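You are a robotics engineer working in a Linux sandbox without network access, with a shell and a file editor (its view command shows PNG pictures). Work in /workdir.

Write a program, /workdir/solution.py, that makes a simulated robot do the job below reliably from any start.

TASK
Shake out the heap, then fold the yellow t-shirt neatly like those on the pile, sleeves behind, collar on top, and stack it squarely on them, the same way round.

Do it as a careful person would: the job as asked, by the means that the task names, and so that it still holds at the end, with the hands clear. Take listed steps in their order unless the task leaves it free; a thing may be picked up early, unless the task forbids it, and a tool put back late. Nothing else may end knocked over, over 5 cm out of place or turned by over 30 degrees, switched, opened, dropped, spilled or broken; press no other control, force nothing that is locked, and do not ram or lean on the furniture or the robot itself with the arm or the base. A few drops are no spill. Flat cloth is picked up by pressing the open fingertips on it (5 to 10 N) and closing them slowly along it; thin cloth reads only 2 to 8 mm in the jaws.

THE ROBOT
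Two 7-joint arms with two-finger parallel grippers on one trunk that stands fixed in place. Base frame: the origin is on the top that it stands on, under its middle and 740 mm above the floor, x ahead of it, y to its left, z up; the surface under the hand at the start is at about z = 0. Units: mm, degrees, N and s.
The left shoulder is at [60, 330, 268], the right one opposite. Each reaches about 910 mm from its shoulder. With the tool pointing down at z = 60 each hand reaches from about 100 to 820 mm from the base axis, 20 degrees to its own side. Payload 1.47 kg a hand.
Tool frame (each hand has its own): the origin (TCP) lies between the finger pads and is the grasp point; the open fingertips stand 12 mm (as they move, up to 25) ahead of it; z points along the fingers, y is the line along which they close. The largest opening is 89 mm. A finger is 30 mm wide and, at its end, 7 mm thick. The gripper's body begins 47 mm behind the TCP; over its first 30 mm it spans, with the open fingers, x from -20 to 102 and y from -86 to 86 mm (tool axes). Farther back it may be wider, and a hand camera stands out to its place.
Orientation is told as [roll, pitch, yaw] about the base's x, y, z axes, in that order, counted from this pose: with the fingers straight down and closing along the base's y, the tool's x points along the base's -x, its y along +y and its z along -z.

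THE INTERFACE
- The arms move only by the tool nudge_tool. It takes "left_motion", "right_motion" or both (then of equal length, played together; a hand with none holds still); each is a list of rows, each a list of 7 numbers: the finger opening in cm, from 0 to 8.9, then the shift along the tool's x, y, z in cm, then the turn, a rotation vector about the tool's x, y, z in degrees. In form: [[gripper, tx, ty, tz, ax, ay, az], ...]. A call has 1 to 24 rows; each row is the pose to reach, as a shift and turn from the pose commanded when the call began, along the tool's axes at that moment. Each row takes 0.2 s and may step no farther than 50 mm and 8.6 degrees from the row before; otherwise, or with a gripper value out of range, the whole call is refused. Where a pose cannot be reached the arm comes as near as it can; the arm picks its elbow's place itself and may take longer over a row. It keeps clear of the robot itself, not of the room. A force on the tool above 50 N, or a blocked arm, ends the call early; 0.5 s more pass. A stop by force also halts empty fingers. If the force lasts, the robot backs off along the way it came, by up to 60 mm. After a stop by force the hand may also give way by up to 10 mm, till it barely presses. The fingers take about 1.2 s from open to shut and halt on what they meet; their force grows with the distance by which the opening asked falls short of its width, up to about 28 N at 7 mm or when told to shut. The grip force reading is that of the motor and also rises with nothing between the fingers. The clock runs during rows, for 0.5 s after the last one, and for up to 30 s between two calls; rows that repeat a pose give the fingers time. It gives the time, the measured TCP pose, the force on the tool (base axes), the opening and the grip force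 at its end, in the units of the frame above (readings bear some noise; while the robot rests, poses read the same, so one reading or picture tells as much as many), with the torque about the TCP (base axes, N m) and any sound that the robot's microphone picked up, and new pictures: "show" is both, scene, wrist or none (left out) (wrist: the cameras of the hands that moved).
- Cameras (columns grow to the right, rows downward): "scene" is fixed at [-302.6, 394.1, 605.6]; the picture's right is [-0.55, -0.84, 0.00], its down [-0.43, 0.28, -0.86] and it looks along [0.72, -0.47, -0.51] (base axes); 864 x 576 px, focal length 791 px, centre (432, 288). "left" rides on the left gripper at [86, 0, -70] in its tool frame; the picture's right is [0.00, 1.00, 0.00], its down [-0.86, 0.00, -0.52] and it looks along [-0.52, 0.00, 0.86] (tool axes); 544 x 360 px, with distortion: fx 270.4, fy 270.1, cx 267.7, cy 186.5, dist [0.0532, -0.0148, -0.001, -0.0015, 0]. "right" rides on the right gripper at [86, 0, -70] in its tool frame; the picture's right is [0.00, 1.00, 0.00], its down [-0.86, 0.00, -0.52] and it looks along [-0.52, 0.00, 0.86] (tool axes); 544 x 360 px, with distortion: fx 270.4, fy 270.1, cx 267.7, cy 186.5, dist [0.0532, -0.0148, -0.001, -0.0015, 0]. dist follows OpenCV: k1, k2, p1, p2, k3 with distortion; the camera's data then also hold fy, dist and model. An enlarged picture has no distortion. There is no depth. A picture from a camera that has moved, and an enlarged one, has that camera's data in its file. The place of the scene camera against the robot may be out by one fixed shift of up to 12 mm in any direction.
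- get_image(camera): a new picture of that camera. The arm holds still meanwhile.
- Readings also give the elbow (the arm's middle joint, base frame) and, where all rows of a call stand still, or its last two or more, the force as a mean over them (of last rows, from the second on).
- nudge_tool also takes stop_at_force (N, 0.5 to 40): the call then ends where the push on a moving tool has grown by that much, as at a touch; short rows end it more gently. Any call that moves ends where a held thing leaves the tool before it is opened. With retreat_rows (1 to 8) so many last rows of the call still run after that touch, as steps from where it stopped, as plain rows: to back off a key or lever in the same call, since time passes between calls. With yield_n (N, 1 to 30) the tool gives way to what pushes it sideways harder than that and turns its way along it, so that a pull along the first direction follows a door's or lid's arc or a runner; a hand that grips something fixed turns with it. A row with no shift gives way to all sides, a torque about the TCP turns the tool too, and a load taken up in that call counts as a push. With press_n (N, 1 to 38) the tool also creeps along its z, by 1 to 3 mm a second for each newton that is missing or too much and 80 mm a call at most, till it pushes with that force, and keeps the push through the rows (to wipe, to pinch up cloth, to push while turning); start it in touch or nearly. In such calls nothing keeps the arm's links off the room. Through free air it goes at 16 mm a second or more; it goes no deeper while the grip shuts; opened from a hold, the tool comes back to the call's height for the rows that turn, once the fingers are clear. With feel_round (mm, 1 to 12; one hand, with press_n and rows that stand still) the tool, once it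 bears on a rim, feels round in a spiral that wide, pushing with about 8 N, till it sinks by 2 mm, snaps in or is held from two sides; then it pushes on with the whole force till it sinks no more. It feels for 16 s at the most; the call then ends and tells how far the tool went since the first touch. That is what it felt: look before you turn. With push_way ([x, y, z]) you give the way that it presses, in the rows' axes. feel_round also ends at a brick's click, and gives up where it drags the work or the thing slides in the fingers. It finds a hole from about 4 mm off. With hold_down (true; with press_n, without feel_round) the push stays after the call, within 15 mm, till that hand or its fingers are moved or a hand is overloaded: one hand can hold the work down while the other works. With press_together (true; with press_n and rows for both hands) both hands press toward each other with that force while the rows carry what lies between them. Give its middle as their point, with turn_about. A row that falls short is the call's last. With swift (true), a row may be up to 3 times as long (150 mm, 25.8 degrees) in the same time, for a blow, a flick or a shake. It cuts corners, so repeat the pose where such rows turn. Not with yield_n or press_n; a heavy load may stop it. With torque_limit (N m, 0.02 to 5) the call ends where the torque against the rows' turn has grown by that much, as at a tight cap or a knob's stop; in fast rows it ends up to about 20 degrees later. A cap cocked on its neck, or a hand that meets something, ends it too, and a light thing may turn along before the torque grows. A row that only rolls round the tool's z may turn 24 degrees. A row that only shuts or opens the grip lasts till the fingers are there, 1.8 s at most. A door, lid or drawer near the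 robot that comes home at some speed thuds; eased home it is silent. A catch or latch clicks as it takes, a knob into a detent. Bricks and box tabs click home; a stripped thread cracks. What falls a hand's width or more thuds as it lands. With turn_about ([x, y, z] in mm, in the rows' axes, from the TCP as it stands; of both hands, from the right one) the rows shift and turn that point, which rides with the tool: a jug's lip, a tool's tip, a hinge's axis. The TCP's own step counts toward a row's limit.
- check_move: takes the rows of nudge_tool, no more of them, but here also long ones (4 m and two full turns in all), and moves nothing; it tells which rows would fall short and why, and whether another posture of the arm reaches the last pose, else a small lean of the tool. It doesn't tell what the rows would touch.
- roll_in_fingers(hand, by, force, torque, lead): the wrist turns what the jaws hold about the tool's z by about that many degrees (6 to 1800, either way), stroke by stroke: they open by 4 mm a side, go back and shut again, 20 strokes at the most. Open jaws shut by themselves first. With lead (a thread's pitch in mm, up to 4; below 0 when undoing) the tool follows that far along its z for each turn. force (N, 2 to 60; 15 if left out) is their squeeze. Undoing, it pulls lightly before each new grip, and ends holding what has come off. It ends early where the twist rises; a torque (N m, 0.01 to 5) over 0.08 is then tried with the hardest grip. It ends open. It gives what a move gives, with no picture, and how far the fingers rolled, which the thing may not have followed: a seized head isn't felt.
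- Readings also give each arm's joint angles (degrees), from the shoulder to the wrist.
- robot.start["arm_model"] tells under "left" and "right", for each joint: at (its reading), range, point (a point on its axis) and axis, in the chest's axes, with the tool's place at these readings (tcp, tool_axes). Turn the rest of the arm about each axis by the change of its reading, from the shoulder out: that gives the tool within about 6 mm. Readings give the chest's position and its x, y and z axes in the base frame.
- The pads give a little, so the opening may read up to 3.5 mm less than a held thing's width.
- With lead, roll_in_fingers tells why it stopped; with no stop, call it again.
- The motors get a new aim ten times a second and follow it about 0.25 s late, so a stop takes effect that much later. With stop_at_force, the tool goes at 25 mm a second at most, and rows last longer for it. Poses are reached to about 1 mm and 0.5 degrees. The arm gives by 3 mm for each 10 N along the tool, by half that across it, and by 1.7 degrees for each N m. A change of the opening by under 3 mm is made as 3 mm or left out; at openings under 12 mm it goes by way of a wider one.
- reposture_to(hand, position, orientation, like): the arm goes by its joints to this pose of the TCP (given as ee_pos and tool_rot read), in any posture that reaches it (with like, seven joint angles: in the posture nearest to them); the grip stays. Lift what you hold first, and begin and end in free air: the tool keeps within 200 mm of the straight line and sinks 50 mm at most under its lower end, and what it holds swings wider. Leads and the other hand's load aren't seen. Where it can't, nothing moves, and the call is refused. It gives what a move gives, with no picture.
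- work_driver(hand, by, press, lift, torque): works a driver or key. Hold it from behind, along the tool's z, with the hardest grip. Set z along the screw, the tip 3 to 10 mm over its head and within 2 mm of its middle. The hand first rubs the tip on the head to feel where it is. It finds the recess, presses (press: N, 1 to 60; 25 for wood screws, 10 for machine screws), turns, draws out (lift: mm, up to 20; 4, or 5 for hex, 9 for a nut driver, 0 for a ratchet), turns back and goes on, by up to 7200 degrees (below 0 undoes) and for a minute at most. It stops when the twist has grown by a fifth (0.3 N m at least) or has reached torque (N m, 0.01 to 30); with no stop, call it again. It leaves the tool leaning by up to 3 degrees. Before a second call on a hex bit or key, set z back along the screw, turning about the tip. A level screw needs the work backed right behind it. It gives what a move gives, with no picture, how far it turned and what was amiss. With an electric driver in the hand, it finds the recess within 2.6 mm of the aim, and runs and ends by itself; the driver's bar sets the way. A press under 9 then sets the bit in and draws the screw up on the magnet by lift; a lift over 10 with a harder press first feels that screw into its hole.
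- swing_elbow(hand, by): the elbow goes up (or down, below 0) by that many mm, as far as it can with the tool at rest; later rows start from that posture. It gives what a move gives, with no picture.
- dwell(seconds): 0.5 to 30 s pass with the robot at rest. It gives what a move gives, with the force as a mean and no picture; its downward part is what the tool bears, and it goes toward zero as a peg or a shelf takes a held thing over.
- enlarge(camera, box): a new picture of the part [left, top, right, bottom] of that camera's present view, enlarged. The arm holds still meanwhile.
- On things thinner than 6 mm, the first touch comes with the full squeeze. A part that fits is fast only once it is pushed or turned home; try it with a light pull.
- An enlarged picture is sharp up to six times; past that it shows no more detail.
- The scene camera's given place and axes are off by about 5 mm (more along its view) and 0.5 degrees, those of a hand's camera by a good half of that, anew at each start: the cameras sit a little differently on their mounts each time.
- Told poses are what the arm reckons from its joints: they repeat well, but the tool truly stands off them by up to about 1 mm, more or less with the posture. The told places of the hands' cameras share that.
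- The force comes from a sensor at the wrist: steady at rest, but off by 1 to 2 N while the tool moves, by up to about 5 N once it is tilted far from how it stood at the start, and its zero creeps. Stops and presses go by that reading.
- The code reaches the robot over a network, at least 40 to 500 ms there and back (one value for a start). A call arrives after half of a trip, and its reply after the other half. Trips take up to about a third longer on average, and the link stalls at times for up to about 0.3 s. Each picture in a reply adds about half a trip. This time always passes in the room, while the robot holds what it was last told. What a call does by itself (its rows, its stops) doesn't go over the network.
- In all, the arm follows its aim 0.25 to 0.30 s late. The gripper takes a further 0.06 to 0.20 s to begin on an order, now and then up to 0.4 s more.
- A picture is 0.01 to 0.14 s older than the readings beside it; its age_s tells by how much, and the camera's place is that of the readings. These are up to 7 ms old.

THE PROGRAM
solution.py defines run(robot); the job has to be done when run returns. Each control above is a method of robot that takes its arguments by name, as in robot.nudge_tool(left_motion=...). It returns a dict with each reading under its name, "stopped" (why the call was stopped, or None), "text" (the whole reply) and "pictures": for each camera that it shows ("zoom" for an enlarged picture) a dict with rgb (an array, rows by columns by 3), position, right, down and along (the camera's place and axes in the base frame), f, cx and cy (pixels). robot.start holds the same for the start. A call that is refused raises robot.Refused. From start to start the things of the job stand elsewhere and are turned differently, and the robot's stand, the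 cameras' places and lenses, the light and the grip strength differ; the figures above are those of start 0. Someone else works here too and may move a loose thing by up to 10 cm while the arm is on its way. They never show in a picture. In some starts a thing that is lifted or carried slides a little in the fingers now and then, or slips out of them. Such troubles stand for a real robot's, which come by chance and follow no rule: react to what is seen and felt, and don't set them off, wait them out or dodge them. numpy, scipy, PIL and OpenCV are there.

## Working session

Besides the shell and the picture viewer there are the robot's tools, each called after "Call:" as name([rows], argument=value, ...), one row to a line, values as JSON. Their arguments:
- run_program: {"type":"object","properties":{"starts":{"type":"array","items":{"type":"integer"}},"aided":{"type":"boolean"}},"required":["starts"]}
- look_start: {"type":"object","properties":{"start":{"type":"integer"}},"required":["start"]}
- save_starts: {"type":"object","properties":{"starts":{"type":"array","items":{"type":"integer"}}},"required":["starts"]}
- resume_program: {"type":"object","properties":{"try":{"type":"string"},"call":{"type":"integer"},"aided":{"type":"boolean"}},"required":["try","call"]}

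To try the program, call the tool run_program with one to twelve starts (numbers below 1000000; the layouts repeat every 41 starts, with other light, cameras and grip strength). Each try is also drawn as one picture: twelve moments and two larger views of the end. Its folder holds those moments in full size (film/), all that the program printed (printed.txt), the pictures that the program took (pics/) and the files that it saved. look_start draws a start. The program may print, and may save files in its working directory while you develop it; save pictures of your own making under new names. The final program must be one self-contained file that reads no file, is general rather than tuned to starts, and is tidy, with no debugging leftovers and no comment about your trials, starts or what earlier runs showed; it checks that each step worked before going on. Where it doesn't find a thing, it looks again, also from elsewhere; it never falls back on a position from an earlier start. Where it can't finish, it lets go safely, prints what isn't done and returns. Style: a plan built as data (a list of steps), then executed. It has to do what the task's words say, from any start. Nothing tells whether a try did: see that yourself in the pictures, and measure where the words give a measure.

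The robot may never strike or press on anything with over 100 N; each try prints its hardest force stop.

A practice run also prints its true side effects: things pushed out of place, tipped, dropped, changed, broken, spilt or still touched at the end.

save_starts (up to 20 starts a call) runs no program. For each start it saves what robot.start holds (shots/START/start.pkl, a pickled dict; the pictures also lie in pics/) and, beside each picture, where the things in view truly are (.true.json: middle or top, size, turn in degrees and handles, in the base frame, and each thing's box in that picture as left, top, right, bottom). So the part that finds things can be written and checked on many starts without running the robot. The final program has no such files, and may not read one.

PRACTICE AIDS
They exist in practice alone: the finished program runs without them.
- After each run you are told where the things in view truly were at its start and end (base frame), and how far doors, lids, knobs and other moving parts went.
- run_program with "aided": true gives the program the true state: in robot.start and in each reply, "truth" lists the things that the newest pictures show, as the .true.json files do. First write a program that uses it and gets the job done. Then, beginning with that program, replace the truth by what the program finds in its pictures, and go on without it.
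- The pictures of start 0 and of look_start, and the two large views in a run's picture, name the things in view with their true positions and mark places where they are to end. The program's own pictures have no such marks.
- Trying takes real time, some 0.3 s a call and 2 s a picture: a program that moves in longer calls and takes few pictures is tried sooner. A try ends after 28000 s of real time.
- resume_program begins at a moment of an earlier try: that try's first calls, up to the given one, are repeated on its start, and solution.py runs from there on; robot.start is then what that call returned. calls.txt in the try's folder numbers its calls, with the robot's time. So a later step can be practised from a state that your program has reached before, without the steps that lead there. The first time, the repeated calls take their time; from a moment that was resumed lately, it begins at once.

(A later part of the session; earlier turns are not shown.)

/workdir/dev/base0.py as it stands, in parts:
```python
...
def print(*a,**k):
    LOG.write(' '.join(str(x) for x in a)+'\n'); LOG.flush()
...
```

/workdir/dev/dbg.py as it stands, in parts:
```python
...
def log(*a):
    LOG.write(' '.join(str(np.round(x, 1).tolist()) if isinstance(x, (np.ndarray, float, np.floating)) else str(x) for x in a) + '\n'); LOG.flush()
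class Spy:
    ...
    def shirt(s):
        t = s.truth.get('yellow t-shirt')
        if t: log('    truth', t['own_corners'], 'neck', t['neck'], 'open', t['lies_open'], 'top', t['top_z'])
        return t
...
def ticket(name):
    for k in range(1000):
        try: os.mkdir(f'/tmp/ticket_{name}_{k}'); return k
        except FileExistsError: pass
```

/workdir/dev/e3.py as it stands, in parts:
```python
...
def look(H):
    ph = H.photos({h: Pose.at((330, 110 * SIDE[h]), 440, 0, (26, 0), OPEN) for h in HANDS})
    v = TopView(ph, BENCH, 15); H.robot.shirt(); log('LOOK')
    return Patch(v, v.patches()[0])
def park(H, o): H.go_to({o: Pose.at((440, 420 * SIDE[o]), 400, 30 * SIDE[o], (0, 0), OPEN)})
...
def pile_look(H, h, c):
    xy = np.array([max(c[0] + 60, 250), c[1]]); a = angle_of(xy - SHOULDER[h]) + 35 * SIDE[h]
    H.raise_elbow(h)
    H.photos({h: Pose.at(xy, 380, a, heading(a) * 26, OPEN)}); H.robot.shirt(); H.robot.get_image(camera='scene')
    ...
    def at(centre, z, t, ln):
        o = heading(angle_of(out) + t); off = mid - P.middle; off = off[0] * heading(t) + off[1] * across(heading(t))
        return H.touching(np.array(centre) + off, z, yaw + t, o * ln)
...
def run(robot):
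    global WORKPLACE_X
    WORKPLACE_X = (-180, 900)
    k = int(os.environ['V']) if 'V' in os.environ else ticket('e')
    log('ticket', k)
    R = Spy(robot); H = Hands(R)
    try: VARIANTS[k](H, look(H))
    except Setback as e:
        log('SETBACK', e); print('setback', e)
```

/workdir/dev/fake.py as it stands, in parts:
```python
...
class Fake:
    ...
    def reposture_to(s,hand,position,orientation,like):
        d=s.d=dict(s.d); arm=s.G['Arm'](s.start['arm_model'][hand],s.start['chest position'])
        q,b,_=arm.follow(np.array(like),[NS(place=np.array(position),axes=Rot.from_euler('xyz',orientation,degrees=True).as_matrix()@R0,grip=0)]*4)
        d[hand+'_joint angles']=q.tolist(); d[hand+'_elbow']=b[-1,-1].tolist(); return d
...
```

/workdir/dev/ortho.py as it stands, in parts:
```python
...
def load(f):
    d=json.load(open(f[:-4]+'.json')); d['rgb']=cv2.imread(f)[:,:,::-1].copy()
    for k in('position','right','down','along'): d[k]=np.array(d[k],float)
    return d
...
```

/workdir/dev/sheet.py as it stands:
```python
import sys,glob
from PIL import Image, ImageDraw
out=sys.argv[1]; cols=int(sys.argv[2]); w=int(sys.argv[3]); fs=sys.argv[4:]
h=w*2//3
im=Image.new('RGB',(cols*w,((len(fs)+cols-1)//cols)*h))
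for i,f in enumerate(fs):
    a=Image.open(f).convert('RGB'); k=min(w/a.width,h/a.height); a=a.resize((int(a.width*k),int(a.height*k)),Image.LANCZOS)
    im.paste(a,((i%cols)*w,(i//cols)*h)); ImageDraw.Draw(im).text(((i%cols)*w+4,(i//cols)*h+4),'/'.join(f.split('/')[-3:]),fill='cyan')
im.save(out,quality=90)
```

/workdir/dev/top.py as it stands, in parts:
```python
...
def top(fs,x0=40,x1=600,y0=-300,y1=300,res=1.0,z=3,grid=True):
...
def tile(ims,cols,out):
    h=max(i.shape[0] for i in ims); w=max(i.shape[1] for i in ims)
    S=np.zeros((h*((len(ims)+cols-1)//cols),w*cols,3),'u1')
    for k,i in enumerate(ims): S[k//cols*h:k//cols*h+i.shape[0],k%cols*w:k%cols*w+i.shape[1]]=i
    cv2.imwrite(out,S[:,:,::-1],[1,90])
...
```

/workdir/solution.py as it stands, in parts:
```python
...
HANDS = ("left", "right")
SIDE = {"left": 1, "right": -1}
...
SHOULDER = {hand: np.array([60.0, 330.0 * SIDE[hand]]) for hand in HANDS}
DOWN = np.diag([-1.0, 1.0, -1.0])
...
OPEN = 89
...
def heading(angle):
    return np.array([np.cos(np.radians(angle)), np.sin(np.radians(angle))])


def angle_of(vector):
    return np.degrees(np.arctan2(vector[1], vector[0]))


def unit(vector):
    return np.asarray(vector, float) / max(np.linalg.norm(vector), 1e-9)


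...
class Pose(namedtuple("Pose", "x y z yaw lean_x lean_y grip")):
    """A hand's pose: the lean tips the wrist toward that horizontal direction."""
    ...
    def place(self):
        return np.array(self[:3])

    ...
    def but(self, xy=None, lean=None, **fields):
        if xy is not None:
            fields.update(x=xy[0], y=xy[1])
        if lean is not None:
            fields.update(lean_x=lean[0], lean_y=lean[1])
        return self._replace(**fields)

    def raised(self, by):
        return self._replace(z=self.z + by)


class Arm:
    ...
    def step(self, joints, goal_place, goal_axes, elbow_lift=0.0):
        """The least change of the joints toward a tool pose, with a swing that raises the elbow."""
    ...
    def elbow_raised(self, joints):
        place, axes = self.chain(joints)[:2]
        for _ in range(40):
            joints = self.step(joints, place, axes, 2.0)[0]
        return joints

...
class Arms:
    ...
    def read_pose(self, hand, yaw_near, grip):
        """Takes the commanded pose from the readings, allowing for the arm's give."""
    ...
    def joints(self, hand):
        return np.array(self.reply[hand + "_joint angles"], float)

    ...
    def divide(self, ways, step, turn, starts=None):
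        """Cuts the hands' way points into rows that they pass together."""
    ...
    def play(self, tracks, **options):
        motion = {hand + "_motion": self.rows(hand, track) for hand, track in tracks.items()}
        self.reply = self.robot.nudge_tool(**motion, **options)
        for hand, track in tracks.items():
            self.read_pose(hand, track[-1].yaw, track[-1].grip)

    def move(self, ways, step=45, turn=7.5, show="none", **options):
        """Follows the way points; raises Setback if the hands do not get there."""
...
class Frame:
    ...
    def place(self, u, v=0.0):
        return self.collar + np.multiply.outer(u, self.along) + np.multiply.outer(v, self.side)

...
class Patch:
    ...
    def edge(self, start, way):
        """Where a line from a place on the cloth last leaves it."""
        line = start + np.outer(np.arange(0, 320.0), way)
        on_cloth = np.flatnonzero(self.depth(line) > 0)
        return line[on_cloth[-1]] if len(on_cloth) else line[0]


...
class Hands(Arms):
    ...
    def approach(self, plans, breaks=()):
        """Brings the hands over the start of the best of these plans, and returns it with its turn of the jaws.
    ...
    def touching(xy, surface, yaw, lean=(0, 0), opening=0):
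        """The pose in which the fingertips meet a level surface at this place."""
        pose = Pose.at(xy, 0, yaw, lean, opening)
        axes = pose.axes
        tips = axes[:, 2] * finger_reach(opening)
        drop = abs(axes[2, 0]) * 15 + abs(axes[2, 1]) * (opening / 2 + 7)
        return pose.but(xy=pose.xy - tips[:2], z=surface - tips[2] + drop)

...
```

```bash
cd /workdir; tail -n 22 runs/025_start4/log.txt | cut -c1-220;  python dev/sheet.py pics/b.jpg 4 480 $(ls runs/025_start4/pics/*.png | grep -v '/000' | tail -n +6)
```

```text
#12 [65s t=168.2] nudge   | l [398, -6, 35] [50, 0, 90] F[-0.7, 0.3, -0.3] w30.4 e253 j48,79,-75
#13 [74s t=170.4] nudge   | l [428, -6, 135] [50, 0, 90] F[-0.4, -0.1, -0.6] w30.4 e258 j44,67,-70
#15 [78s t=173.4] nudge {'show': 'wrist', 'swift': True}  | l [330, 108, 441] [1, 26, 0] F[-0.9, 0.3, -0.2] w88.3 e99 j48,83,-145 | r [330, -110, 440] [0, 26, 0] F[0.3, 0.3, -0.2] w88.3 e97 j50,84,-145
    truth [[220.0, -30.0, 19.0], [219.0, 22.0, 22.0], [323.0, 32.0, 23.0], [320.0, -62.0, 18.0]] neck [213.0, -4.0, 14.0] open 0.2 top 40.0
LOOK
#17 [81s t=176.6] nudge {'swift': True}  | l [440, 420, 399] [0, 0, 30] F[-0.8, -0.1, 0.1] w88.3 e26 j34,104,-152
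#19 [85s t=180.9] nudge {'swift': True}  | r [315, -66, 124] [-50, 0, -180] F[0.8, -0.1, -1.1] w49.6 e46 j41,162,-44
#20 [86s t=182.5] nudge   | r [314, -103, 45] [-50, 0, 180] F[1.0, 0.3, -1.1] w49.6 e116 j38,161,-66
#21 [88s t=184.1] nudge {'stop_at_force': 3} STOP stopped in row 4 (right hand): the force on the tool changed by as much as was asked; the commanded pose now lies on the row's line, as far along as the tool got | r [314
#22 [94s t=185.9] nudge   | r [314, -66, 40] [-50, 0, 180] F[0.3, -0.4, -1.0] w49.6 e125 j41,158,-67
#23 [115s t=188.9] nudge   | r [314, -67, 40] [-50, 0, 180] F[0.5, -0.3, -1.1] w9.6 e125 j41,158,-67
#24 [135s t=191.5] nudge   | r [275, -232, 41] [-50, 0, -180] F[0.6, 0.5, -1.0] w9.3 e87 j19,169,-71
#25 [153s t=193.4] nudge {'show': 'both'}  | r [255, -311, 121] [-50, 0, -180] F[0.6, 0.3, -1.4] w9.3 e-42 j-4,167,-50
#26 [172s t=195.6] nudge {'show': 'both'}  | r [244, -432, 122] [-50, 0, 180] F[0.6, 0.2, -1.8] w9.3 e47 j-7,149,-66
#27 [192s t=197.8] nudge {'show': 'both'}  | r [199, -521, 101] [-50, 0, -169] F[0.8, 0.8, -1.7] w9.3 e165 j-12,133,-92
#28 [207s t=199.5] swing {'hand': 'right', 'by': 200}  | r [199, -521, 101] [-50, 0, -169] F[1.0, 0.7, -1.7] w9.3 e141 j-24,134,-89
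#29 [224s t=201.1] nudge {'show': 'both'}  | r [163, -596, 79] [-50, 0, -169] F[1.1, 1.3, -0.7] w9.3 e182 j-34,121,-99
#30 [241s t=203.1] nudge   | r [163, -595, 79] [-50, 0, -169] F[0.7, 0.5, -1.2] w30.4 e182 j-33,121,-99
#31 [255s t=205.4] nudge   | r [169, -626, 179] [-50, 0, -169] F[1.1, 0.3, -1.4] w30.4 e157 j-35,110,-96
#32 [256s t=206.8] swing {'hand': 'right', 'by': 200}  | r [169, -626, 179] [-50, 0, -169] F[0.5, 0.1, -1.2] w30.4 e135 j-47,110,-92
#34 [259s t=209.5] nudge {'show': 'wrist', 'swift': True}  | r [250, -535, 380] [0, 26, -82] F[0.5, 0.4, -1.0] w89.0 e7 j-33,110,-147
    truth [[121.0, -527.0, 43.0], [72.0, -475.0, 47.0], [169.0, -471.0, 63.0], [165.0, -583.0, 72.0]] neck [88.0, -519.0, 43.0] open 0.2 top 90.0
```

View /workdir/pics/b.jpg

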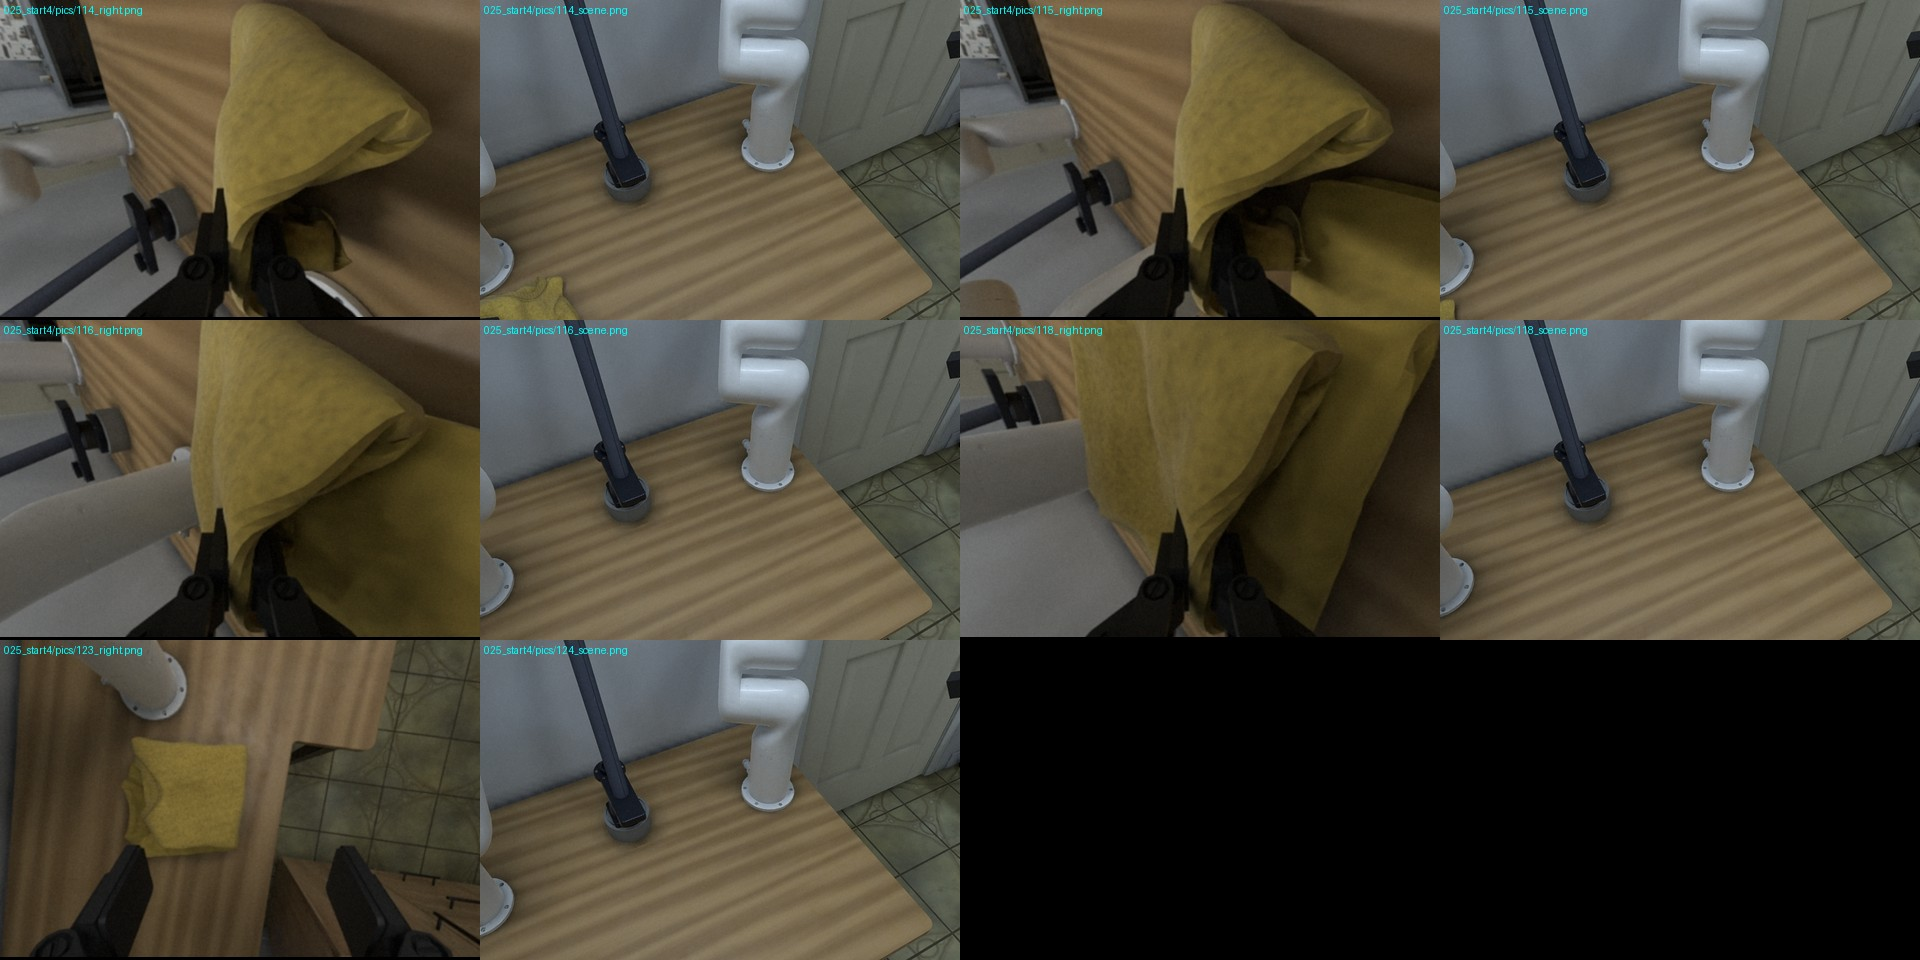

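```bash
cd /workdir; cat > dev/pv.py <<'E'
# pv.py z res files...: top views around the pile
import sys; sys.path.insert(0,'/workdir/dev')
from top import *
z=float(sys.argv[1]); res=float(sys.argv[2]); ims=[]
for f in sys.argv[3:]:
    fs=f.split(','); s=load(fs[0])['position'][1]>0
    ims.append(top(fs,*((130,560,320,740) if s else (-100,330,-740,-320)),res=res,z=z))
tile(ims,min(4,len(ims)),'/workdir/pics/a.jpg')
E
python dev/pv.py 55 0.7 runs/011_start4/pics/002_right.png runs/025_start4/pics/123_right.png; python -c "
from PIL import Image
a=Image.open('pics/a.jpg'); b=Image.open('runs/025_start4/film.png'); print(b.size); w,h=b.size; b=b.crop((0,h-int(w/3)-10,w,h)); b=b.resize((a.width,int(b.height*a.width/b.width))); c=Image.new('RGB',(a.width,a.height+b.height)); c.paste(a,(0,0)); c.paste(b,(0,a.height)); c.save('pics/a.jpg',quality=90)"
```

```text
(1280, 1000)
```

View /workdir/pics/a.jpg

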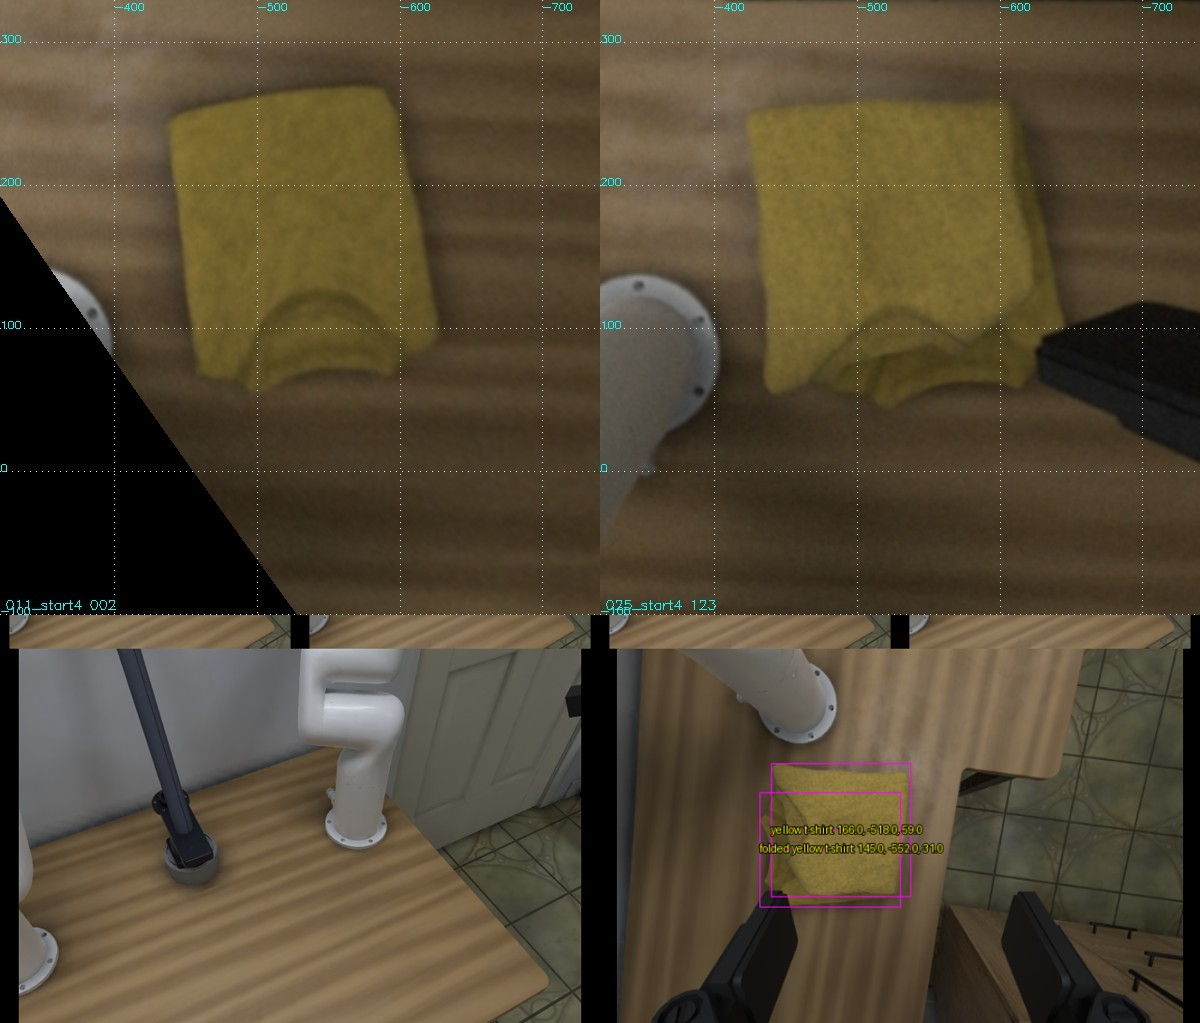

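```bash
cd /workdir
python - <<'E'
s=open('dev/e3.py').read()
a=s.index('def t0('); b=s.index('def run')
s=s[:a]+'''
def two(H, P, out, lean, opening, depth, half, top, dragby, shift, stretch=3):
    out = unit(out); plan = {}; ln = (P.edge(P.middle, out) - P.edge(P.middle, -out)) @ out
    for h in HANDS:
        v = np.array([0, SIDE[h]]); e = P.edge(P.middle + v * half, out); yaw = angle_of(out) - 90
        mid = e - out * (depth + opening / 2 * np.cos(np.radians(lean)))
        T = lambda xy, z: H.touching(xy + v * stretch, z, yaw, out * lean + v * 5)
        way = [H.touching(mid, 0, yaw, out * lean + v * 5, opening), T(e - out * 20, 45), T(e - out * 70, top * 0.7), T(e - out * 140, top)]
        end = e + out * (shift - 15); begin = end - out * (ln - 15 + dragby)
        way.append(T(begin, ln + 15))
        way += [T(begin + (end - begin) * t, 8 + (ln - 8) * (1 - t) * (1 + 0.3 * t)) for t in np.linspace(0, 1, 7)[1:]]
        p = way[-1].but(grip=34)
        plan[h] = way + [p.but(xy=p.xy + out * (30 if lean else 8)).raised(10 if lean else 25), p.but(xy=p.xy + out * (35 if lean else 8)).raised(100)]
    W = H.approach([plan])
    if lean:
        pre = {h: w[0].but(xy=w[0].xy + out * (depth + 12)) for h, w in W.items()}
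        H.move({h: [p.raised(60), p.raised(25), p.raised(2)] for h, p in pre.items()})
        H.move({h: [w[0].raised(2)] for h, w in W.items()}, step=10)
        H.move({h: [H.pose[h].but(grip=0)] for h in HANDS})
    else:
        H.move({h: [w[0].raised(40), w[0].raised(8)] for h, w in W.items()})
        H.play({h: [H.pose[h]] * 4 + [H.pose[h].but(grip=0)] for h in HANDS}, press_n=6)
    H.move({h: w[1:4] for h, w in W.items()}, step=25, show='both'); H.robot.shirt()
    H.move({h: w[4:-2] for h, w in W.items()}, step=25, show='scene')
    H.move({h: [H.pose[h].but(grip=34)] for h in HANDS})
    H.move({h: w[-2:] for h, w in W.items()}, step=20)
    return look(H)
def piles(H): log('    piles', [(t['centre'], t['yaw']) for t in H.reply['truth'] if t['name'].startswith('folded')])
def t0(H, P): two(H, P, (1, 0), 0, 56, -8, 66, 250, 20, 90)
def t1(H, P): two(H, P, (1, 0), 45, 50, 22, 66, 250, 20, 60)
def t2(H, P):
    h = 'right'; c = np.array([151., -535]); park(H, 'left')
    first = H.touching(c, 42, -80, opening=OPEN)
    w = H.approach([{h: [first, first.but(xy=c + [80, 0], yaw=-60)]}])[h]
    H.move({h: [w[0].raised(6)]})
    H.play({h: [H.pose[h]] * 6}, press_n=12)
    z = H.pose[h].z
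    H.move({h: [w[1].but(z=z)]}, step=10)
    H.move({h: [H.pose[h].raised(80)]})
    pile_look(H, h, c); piles(H)
VARIANTS = [t0, t1, t2]
'''+s[b:].replace("ticket('e')","ticket('f')")
open('dev/e3.py','w').write(s)
E
cat src/[a-d]_*.py dev/dbg.py dev/e3.py > solution.py; for v in 0 1 2; do V=$v python dev/fake.py 4 011_start4:6 015_start4:2; grep -v '^#.*nudge\|truth\|cwd' /tmp/f_start4/log.txt | cut -c1-300; done
```

```text
setback out of reach
ticket 0
LOOK
    rooms [-48, -61, -2, -77] 0.2s
    why [(0, 'left', 'joint', (-1, 35, [-82, 48, 159, 146, -15, 75, 176], [152, 66, 275, 270, 0, 5, 0])), (0, 'right', 'rear', -2, [35, 13], [153, -77, 275, -270, 0, -5, 0], [42, -50, 19, 147, 18, 77, 142])]
SETBACK out of reach
ticket 1
LOOK
    rooms [-31, 27] 0.1s
    rooms [-29, 31] 0.0s
LOOK
setback out of reach
ticket 2
LOOK
    rooms [-110, -144, -116, -134, -125, -106, -143, -110] 0.1s
    why [(0, 'right', 'joint', (-6, 16, [1, -122, -84, 170, -91, 122, -112], [151, -535, 54, -80, 0, 0, 89])), (0, 'right', 'fixed', -34, [9, 8, 23], [184, -332, 206, -80, 14, 0, 89], [45, -76, -31, 162, -22, 103, -64]), (0, 'right', 'rear', -106, [13, 13], [158, -494, 152, -80, 3, 0, 89], [20, -108
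SETBACK out of reach
```

```bash
cd /workdir; python - <<'E'
s=open('dev/e3.py').read()
s=s.replace("def t0(H, P): two(H, P, (1, 0), 0, 56, -8, 66, 250, 20, 90)","def t0(H, P): two(H, P, (1, 0), 0, 56, -8, 66, 250, 20, 150)")
s=s.replace("T(e - out * 70, top * 0.7), T(e - out * 140, top)]","T(e - out * 50, top * 0.7), T(e - out * (140 if lean else 70), top)]")
s=s.replace("""def piles(H)""","""def swing_to(H, h, pose):
    arm = H.arm[h]; q = H.joints(h); now = H.pose[h]
    a0, a1 = angle_of(now.xy - SHOULDER[h]), angle_of(pose.xy - SHOULDER[h])
    mids = [Pose.at(SHOULDER[h] + 350 * heading(a0 + (a1 - a0) * t), 300, now.yaw + (pose.yaw - now.yaw) * t) for t in (0.1, 0.5, 0.9)]
    for p in H.divide({h: mids + [pose]}, 45, 14)[h]:
        for _ in range(4): q = arm.step(q, p.place, p.axes, 2.0)[0]
    q = arm.elbow_raised(q)
    log('like', q)
    H.reply = H.robot.reposture_to(hand=h, position=pose.place.tolist(), orientation=Rotation.from_matrix(pose.axes @ DOWN).as_euler('xyz', degrees=True).tolist(), like=q.tolist())
    H.read_pose(h, pose.yaw, H.pose[h].grip)
def piles(H)""")
s=s.replace("""    first = H.touching(c, 42, -80, opening=OPEN)
""","""    first = H.touching(c, 42, -170, opening=OPEN)
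    swing_to(H, h, first.raised(200))
""").replace("first.but(xy=c + [80, 0], yaw=-60)","first.but(xy=c + [80, 0], yaw=-150)")
open('dev/e3.py','w').write(s)
E
cat src/[a-d]_*.py dev/dbg.py dev/e3.py > solution.py; for v in 0 1 2; do V=$v python dev/fake.py 4 011_start4:6 015_start4:2; grep -v '^#.*nudge\|truth\|cwd' /tmp/f_start4/log.txt | cut -c1-300; done
```

```text
setback out of reach
ticket 0
LOOK
    rooms [-31, -30, -2327, -45] 0.2s
    why [(0, 'left', 'rear', -30, [33, 13], [222, 66, 275, 270, 0, 5, 0], [13, -45, 32, 141, 27, 78, 122])]
SETBACK out of reach
ticket 1
LOOK
    rooms [-31, 27] 0.1s
    rooms [-29, 31] 0.0s
LOOK
setback out of reach
ticket 2
LOOK
like [-66.1, -53.1, -0.0, 153.4, -0.0, 79.6, -76.1]
#5 [0s t=3.8] repos {'hand': 'right', 'position': [151.0, -535.0, 254.00892762258994], 'orientation': [0.0, 0.0, -169.99999999999997], 'like': [-66.05115467117807, -53.051538591315555, -0.026403821614266684, 153.4118064407691, -0.019928413068926364, 79.64251456987459, -76.05588143731474]}  | r [330,
    rooms [-45, -45, -198, -351, -47, -39, -186, -142] 0.1s
    why [(0, 'right', 'fixed', 5, [17, 3, 23], [177, -373, 193, -170, 12, 0, 89], [-65, -85, 35, 165, 26, 103, -68]), (0, 'right', 'rear', -39, [0, 13], [321, -115, 426, -13, 26, 0, 89], [-83, -38, 35, 118, 46, 92, -77])]
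SETBACK out of reach
```

```bash
cd /workdir; ls; ls src dev runs; wc -l src/*.py dev/*.py
```

```text
dev
pics
runs
shots
solution.py
src
start0
dev:
base0.py
chroma.py
dbg.py
e1.py
e2.py
e3.py
fake.py
kin.py
looks.py
off.py
ortho.py
p1.py
pv.py
sheet.py
sv.py
t1.py
t2.py
t3.py
t4.py
top.py
why.py

runs:
002_start1
004_start0
004_start4
005_start0
005_start4
006_start0
006_start1
006_start10
006_start11
006_start16
006_start2
006_start3
006_start4
006_start5
006_start6
006_start8
006_start9
007_start4
007_start8
007_start9
008_start0
008_start1
008_start2
008_start3
008_start4
008_start5
008_start6
008_start8
009_start10
009_start11
009_start14
009_start16
009_start18
009_start23
009_start26
009_start27
009_start29
009_start30
009_start7
009_start8
010_start0
010_start1
010_start11
010_start18
010_start2
010_start3
010_start4
010_start5
010_start6
010_start7
010_start8
010_start9
011_start0
011_start1
011_start11
011_start18
011_start2
011_start3
011_start4
011_start5
011_start6
011_start7
011_start8
011_start9
012_start4
013_start4
014_start4
015_start4
016_start4
017_start4
018_start4
019_start4
020_start4
021_start4
022_start4
023_start4
024_start4
025_start4

src:
a_arms.py
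b_vision.py
c_shapes.py
d_hands.py
  258 src/a_arms.py
  102 src/b_vision.py
   80 src/c_shapes.py
  169 src/d_hands.py
   83 dev/base0.py
   12 dev/chroma.py
   72 dev/dbg.py
  193 dev/e1.py
   61 dev/e2.py
  135 dev/e3.py
   52 dev/fake.py
   36 dev/kin.py
   11 dev/looks.py
   22 dev/off.py
   35 dev/ortho.py
   11 dev/p1.py
    8 dev/pv.py
    9 dev/sheet.py
    9 dev/sv.py
   10 dev/t1.py
   11 dev/t2.py
   21 dev/t3.py
   19 dev/t4.py
   32 dev/top.py
   20 dev/why.py
 1471 total
```

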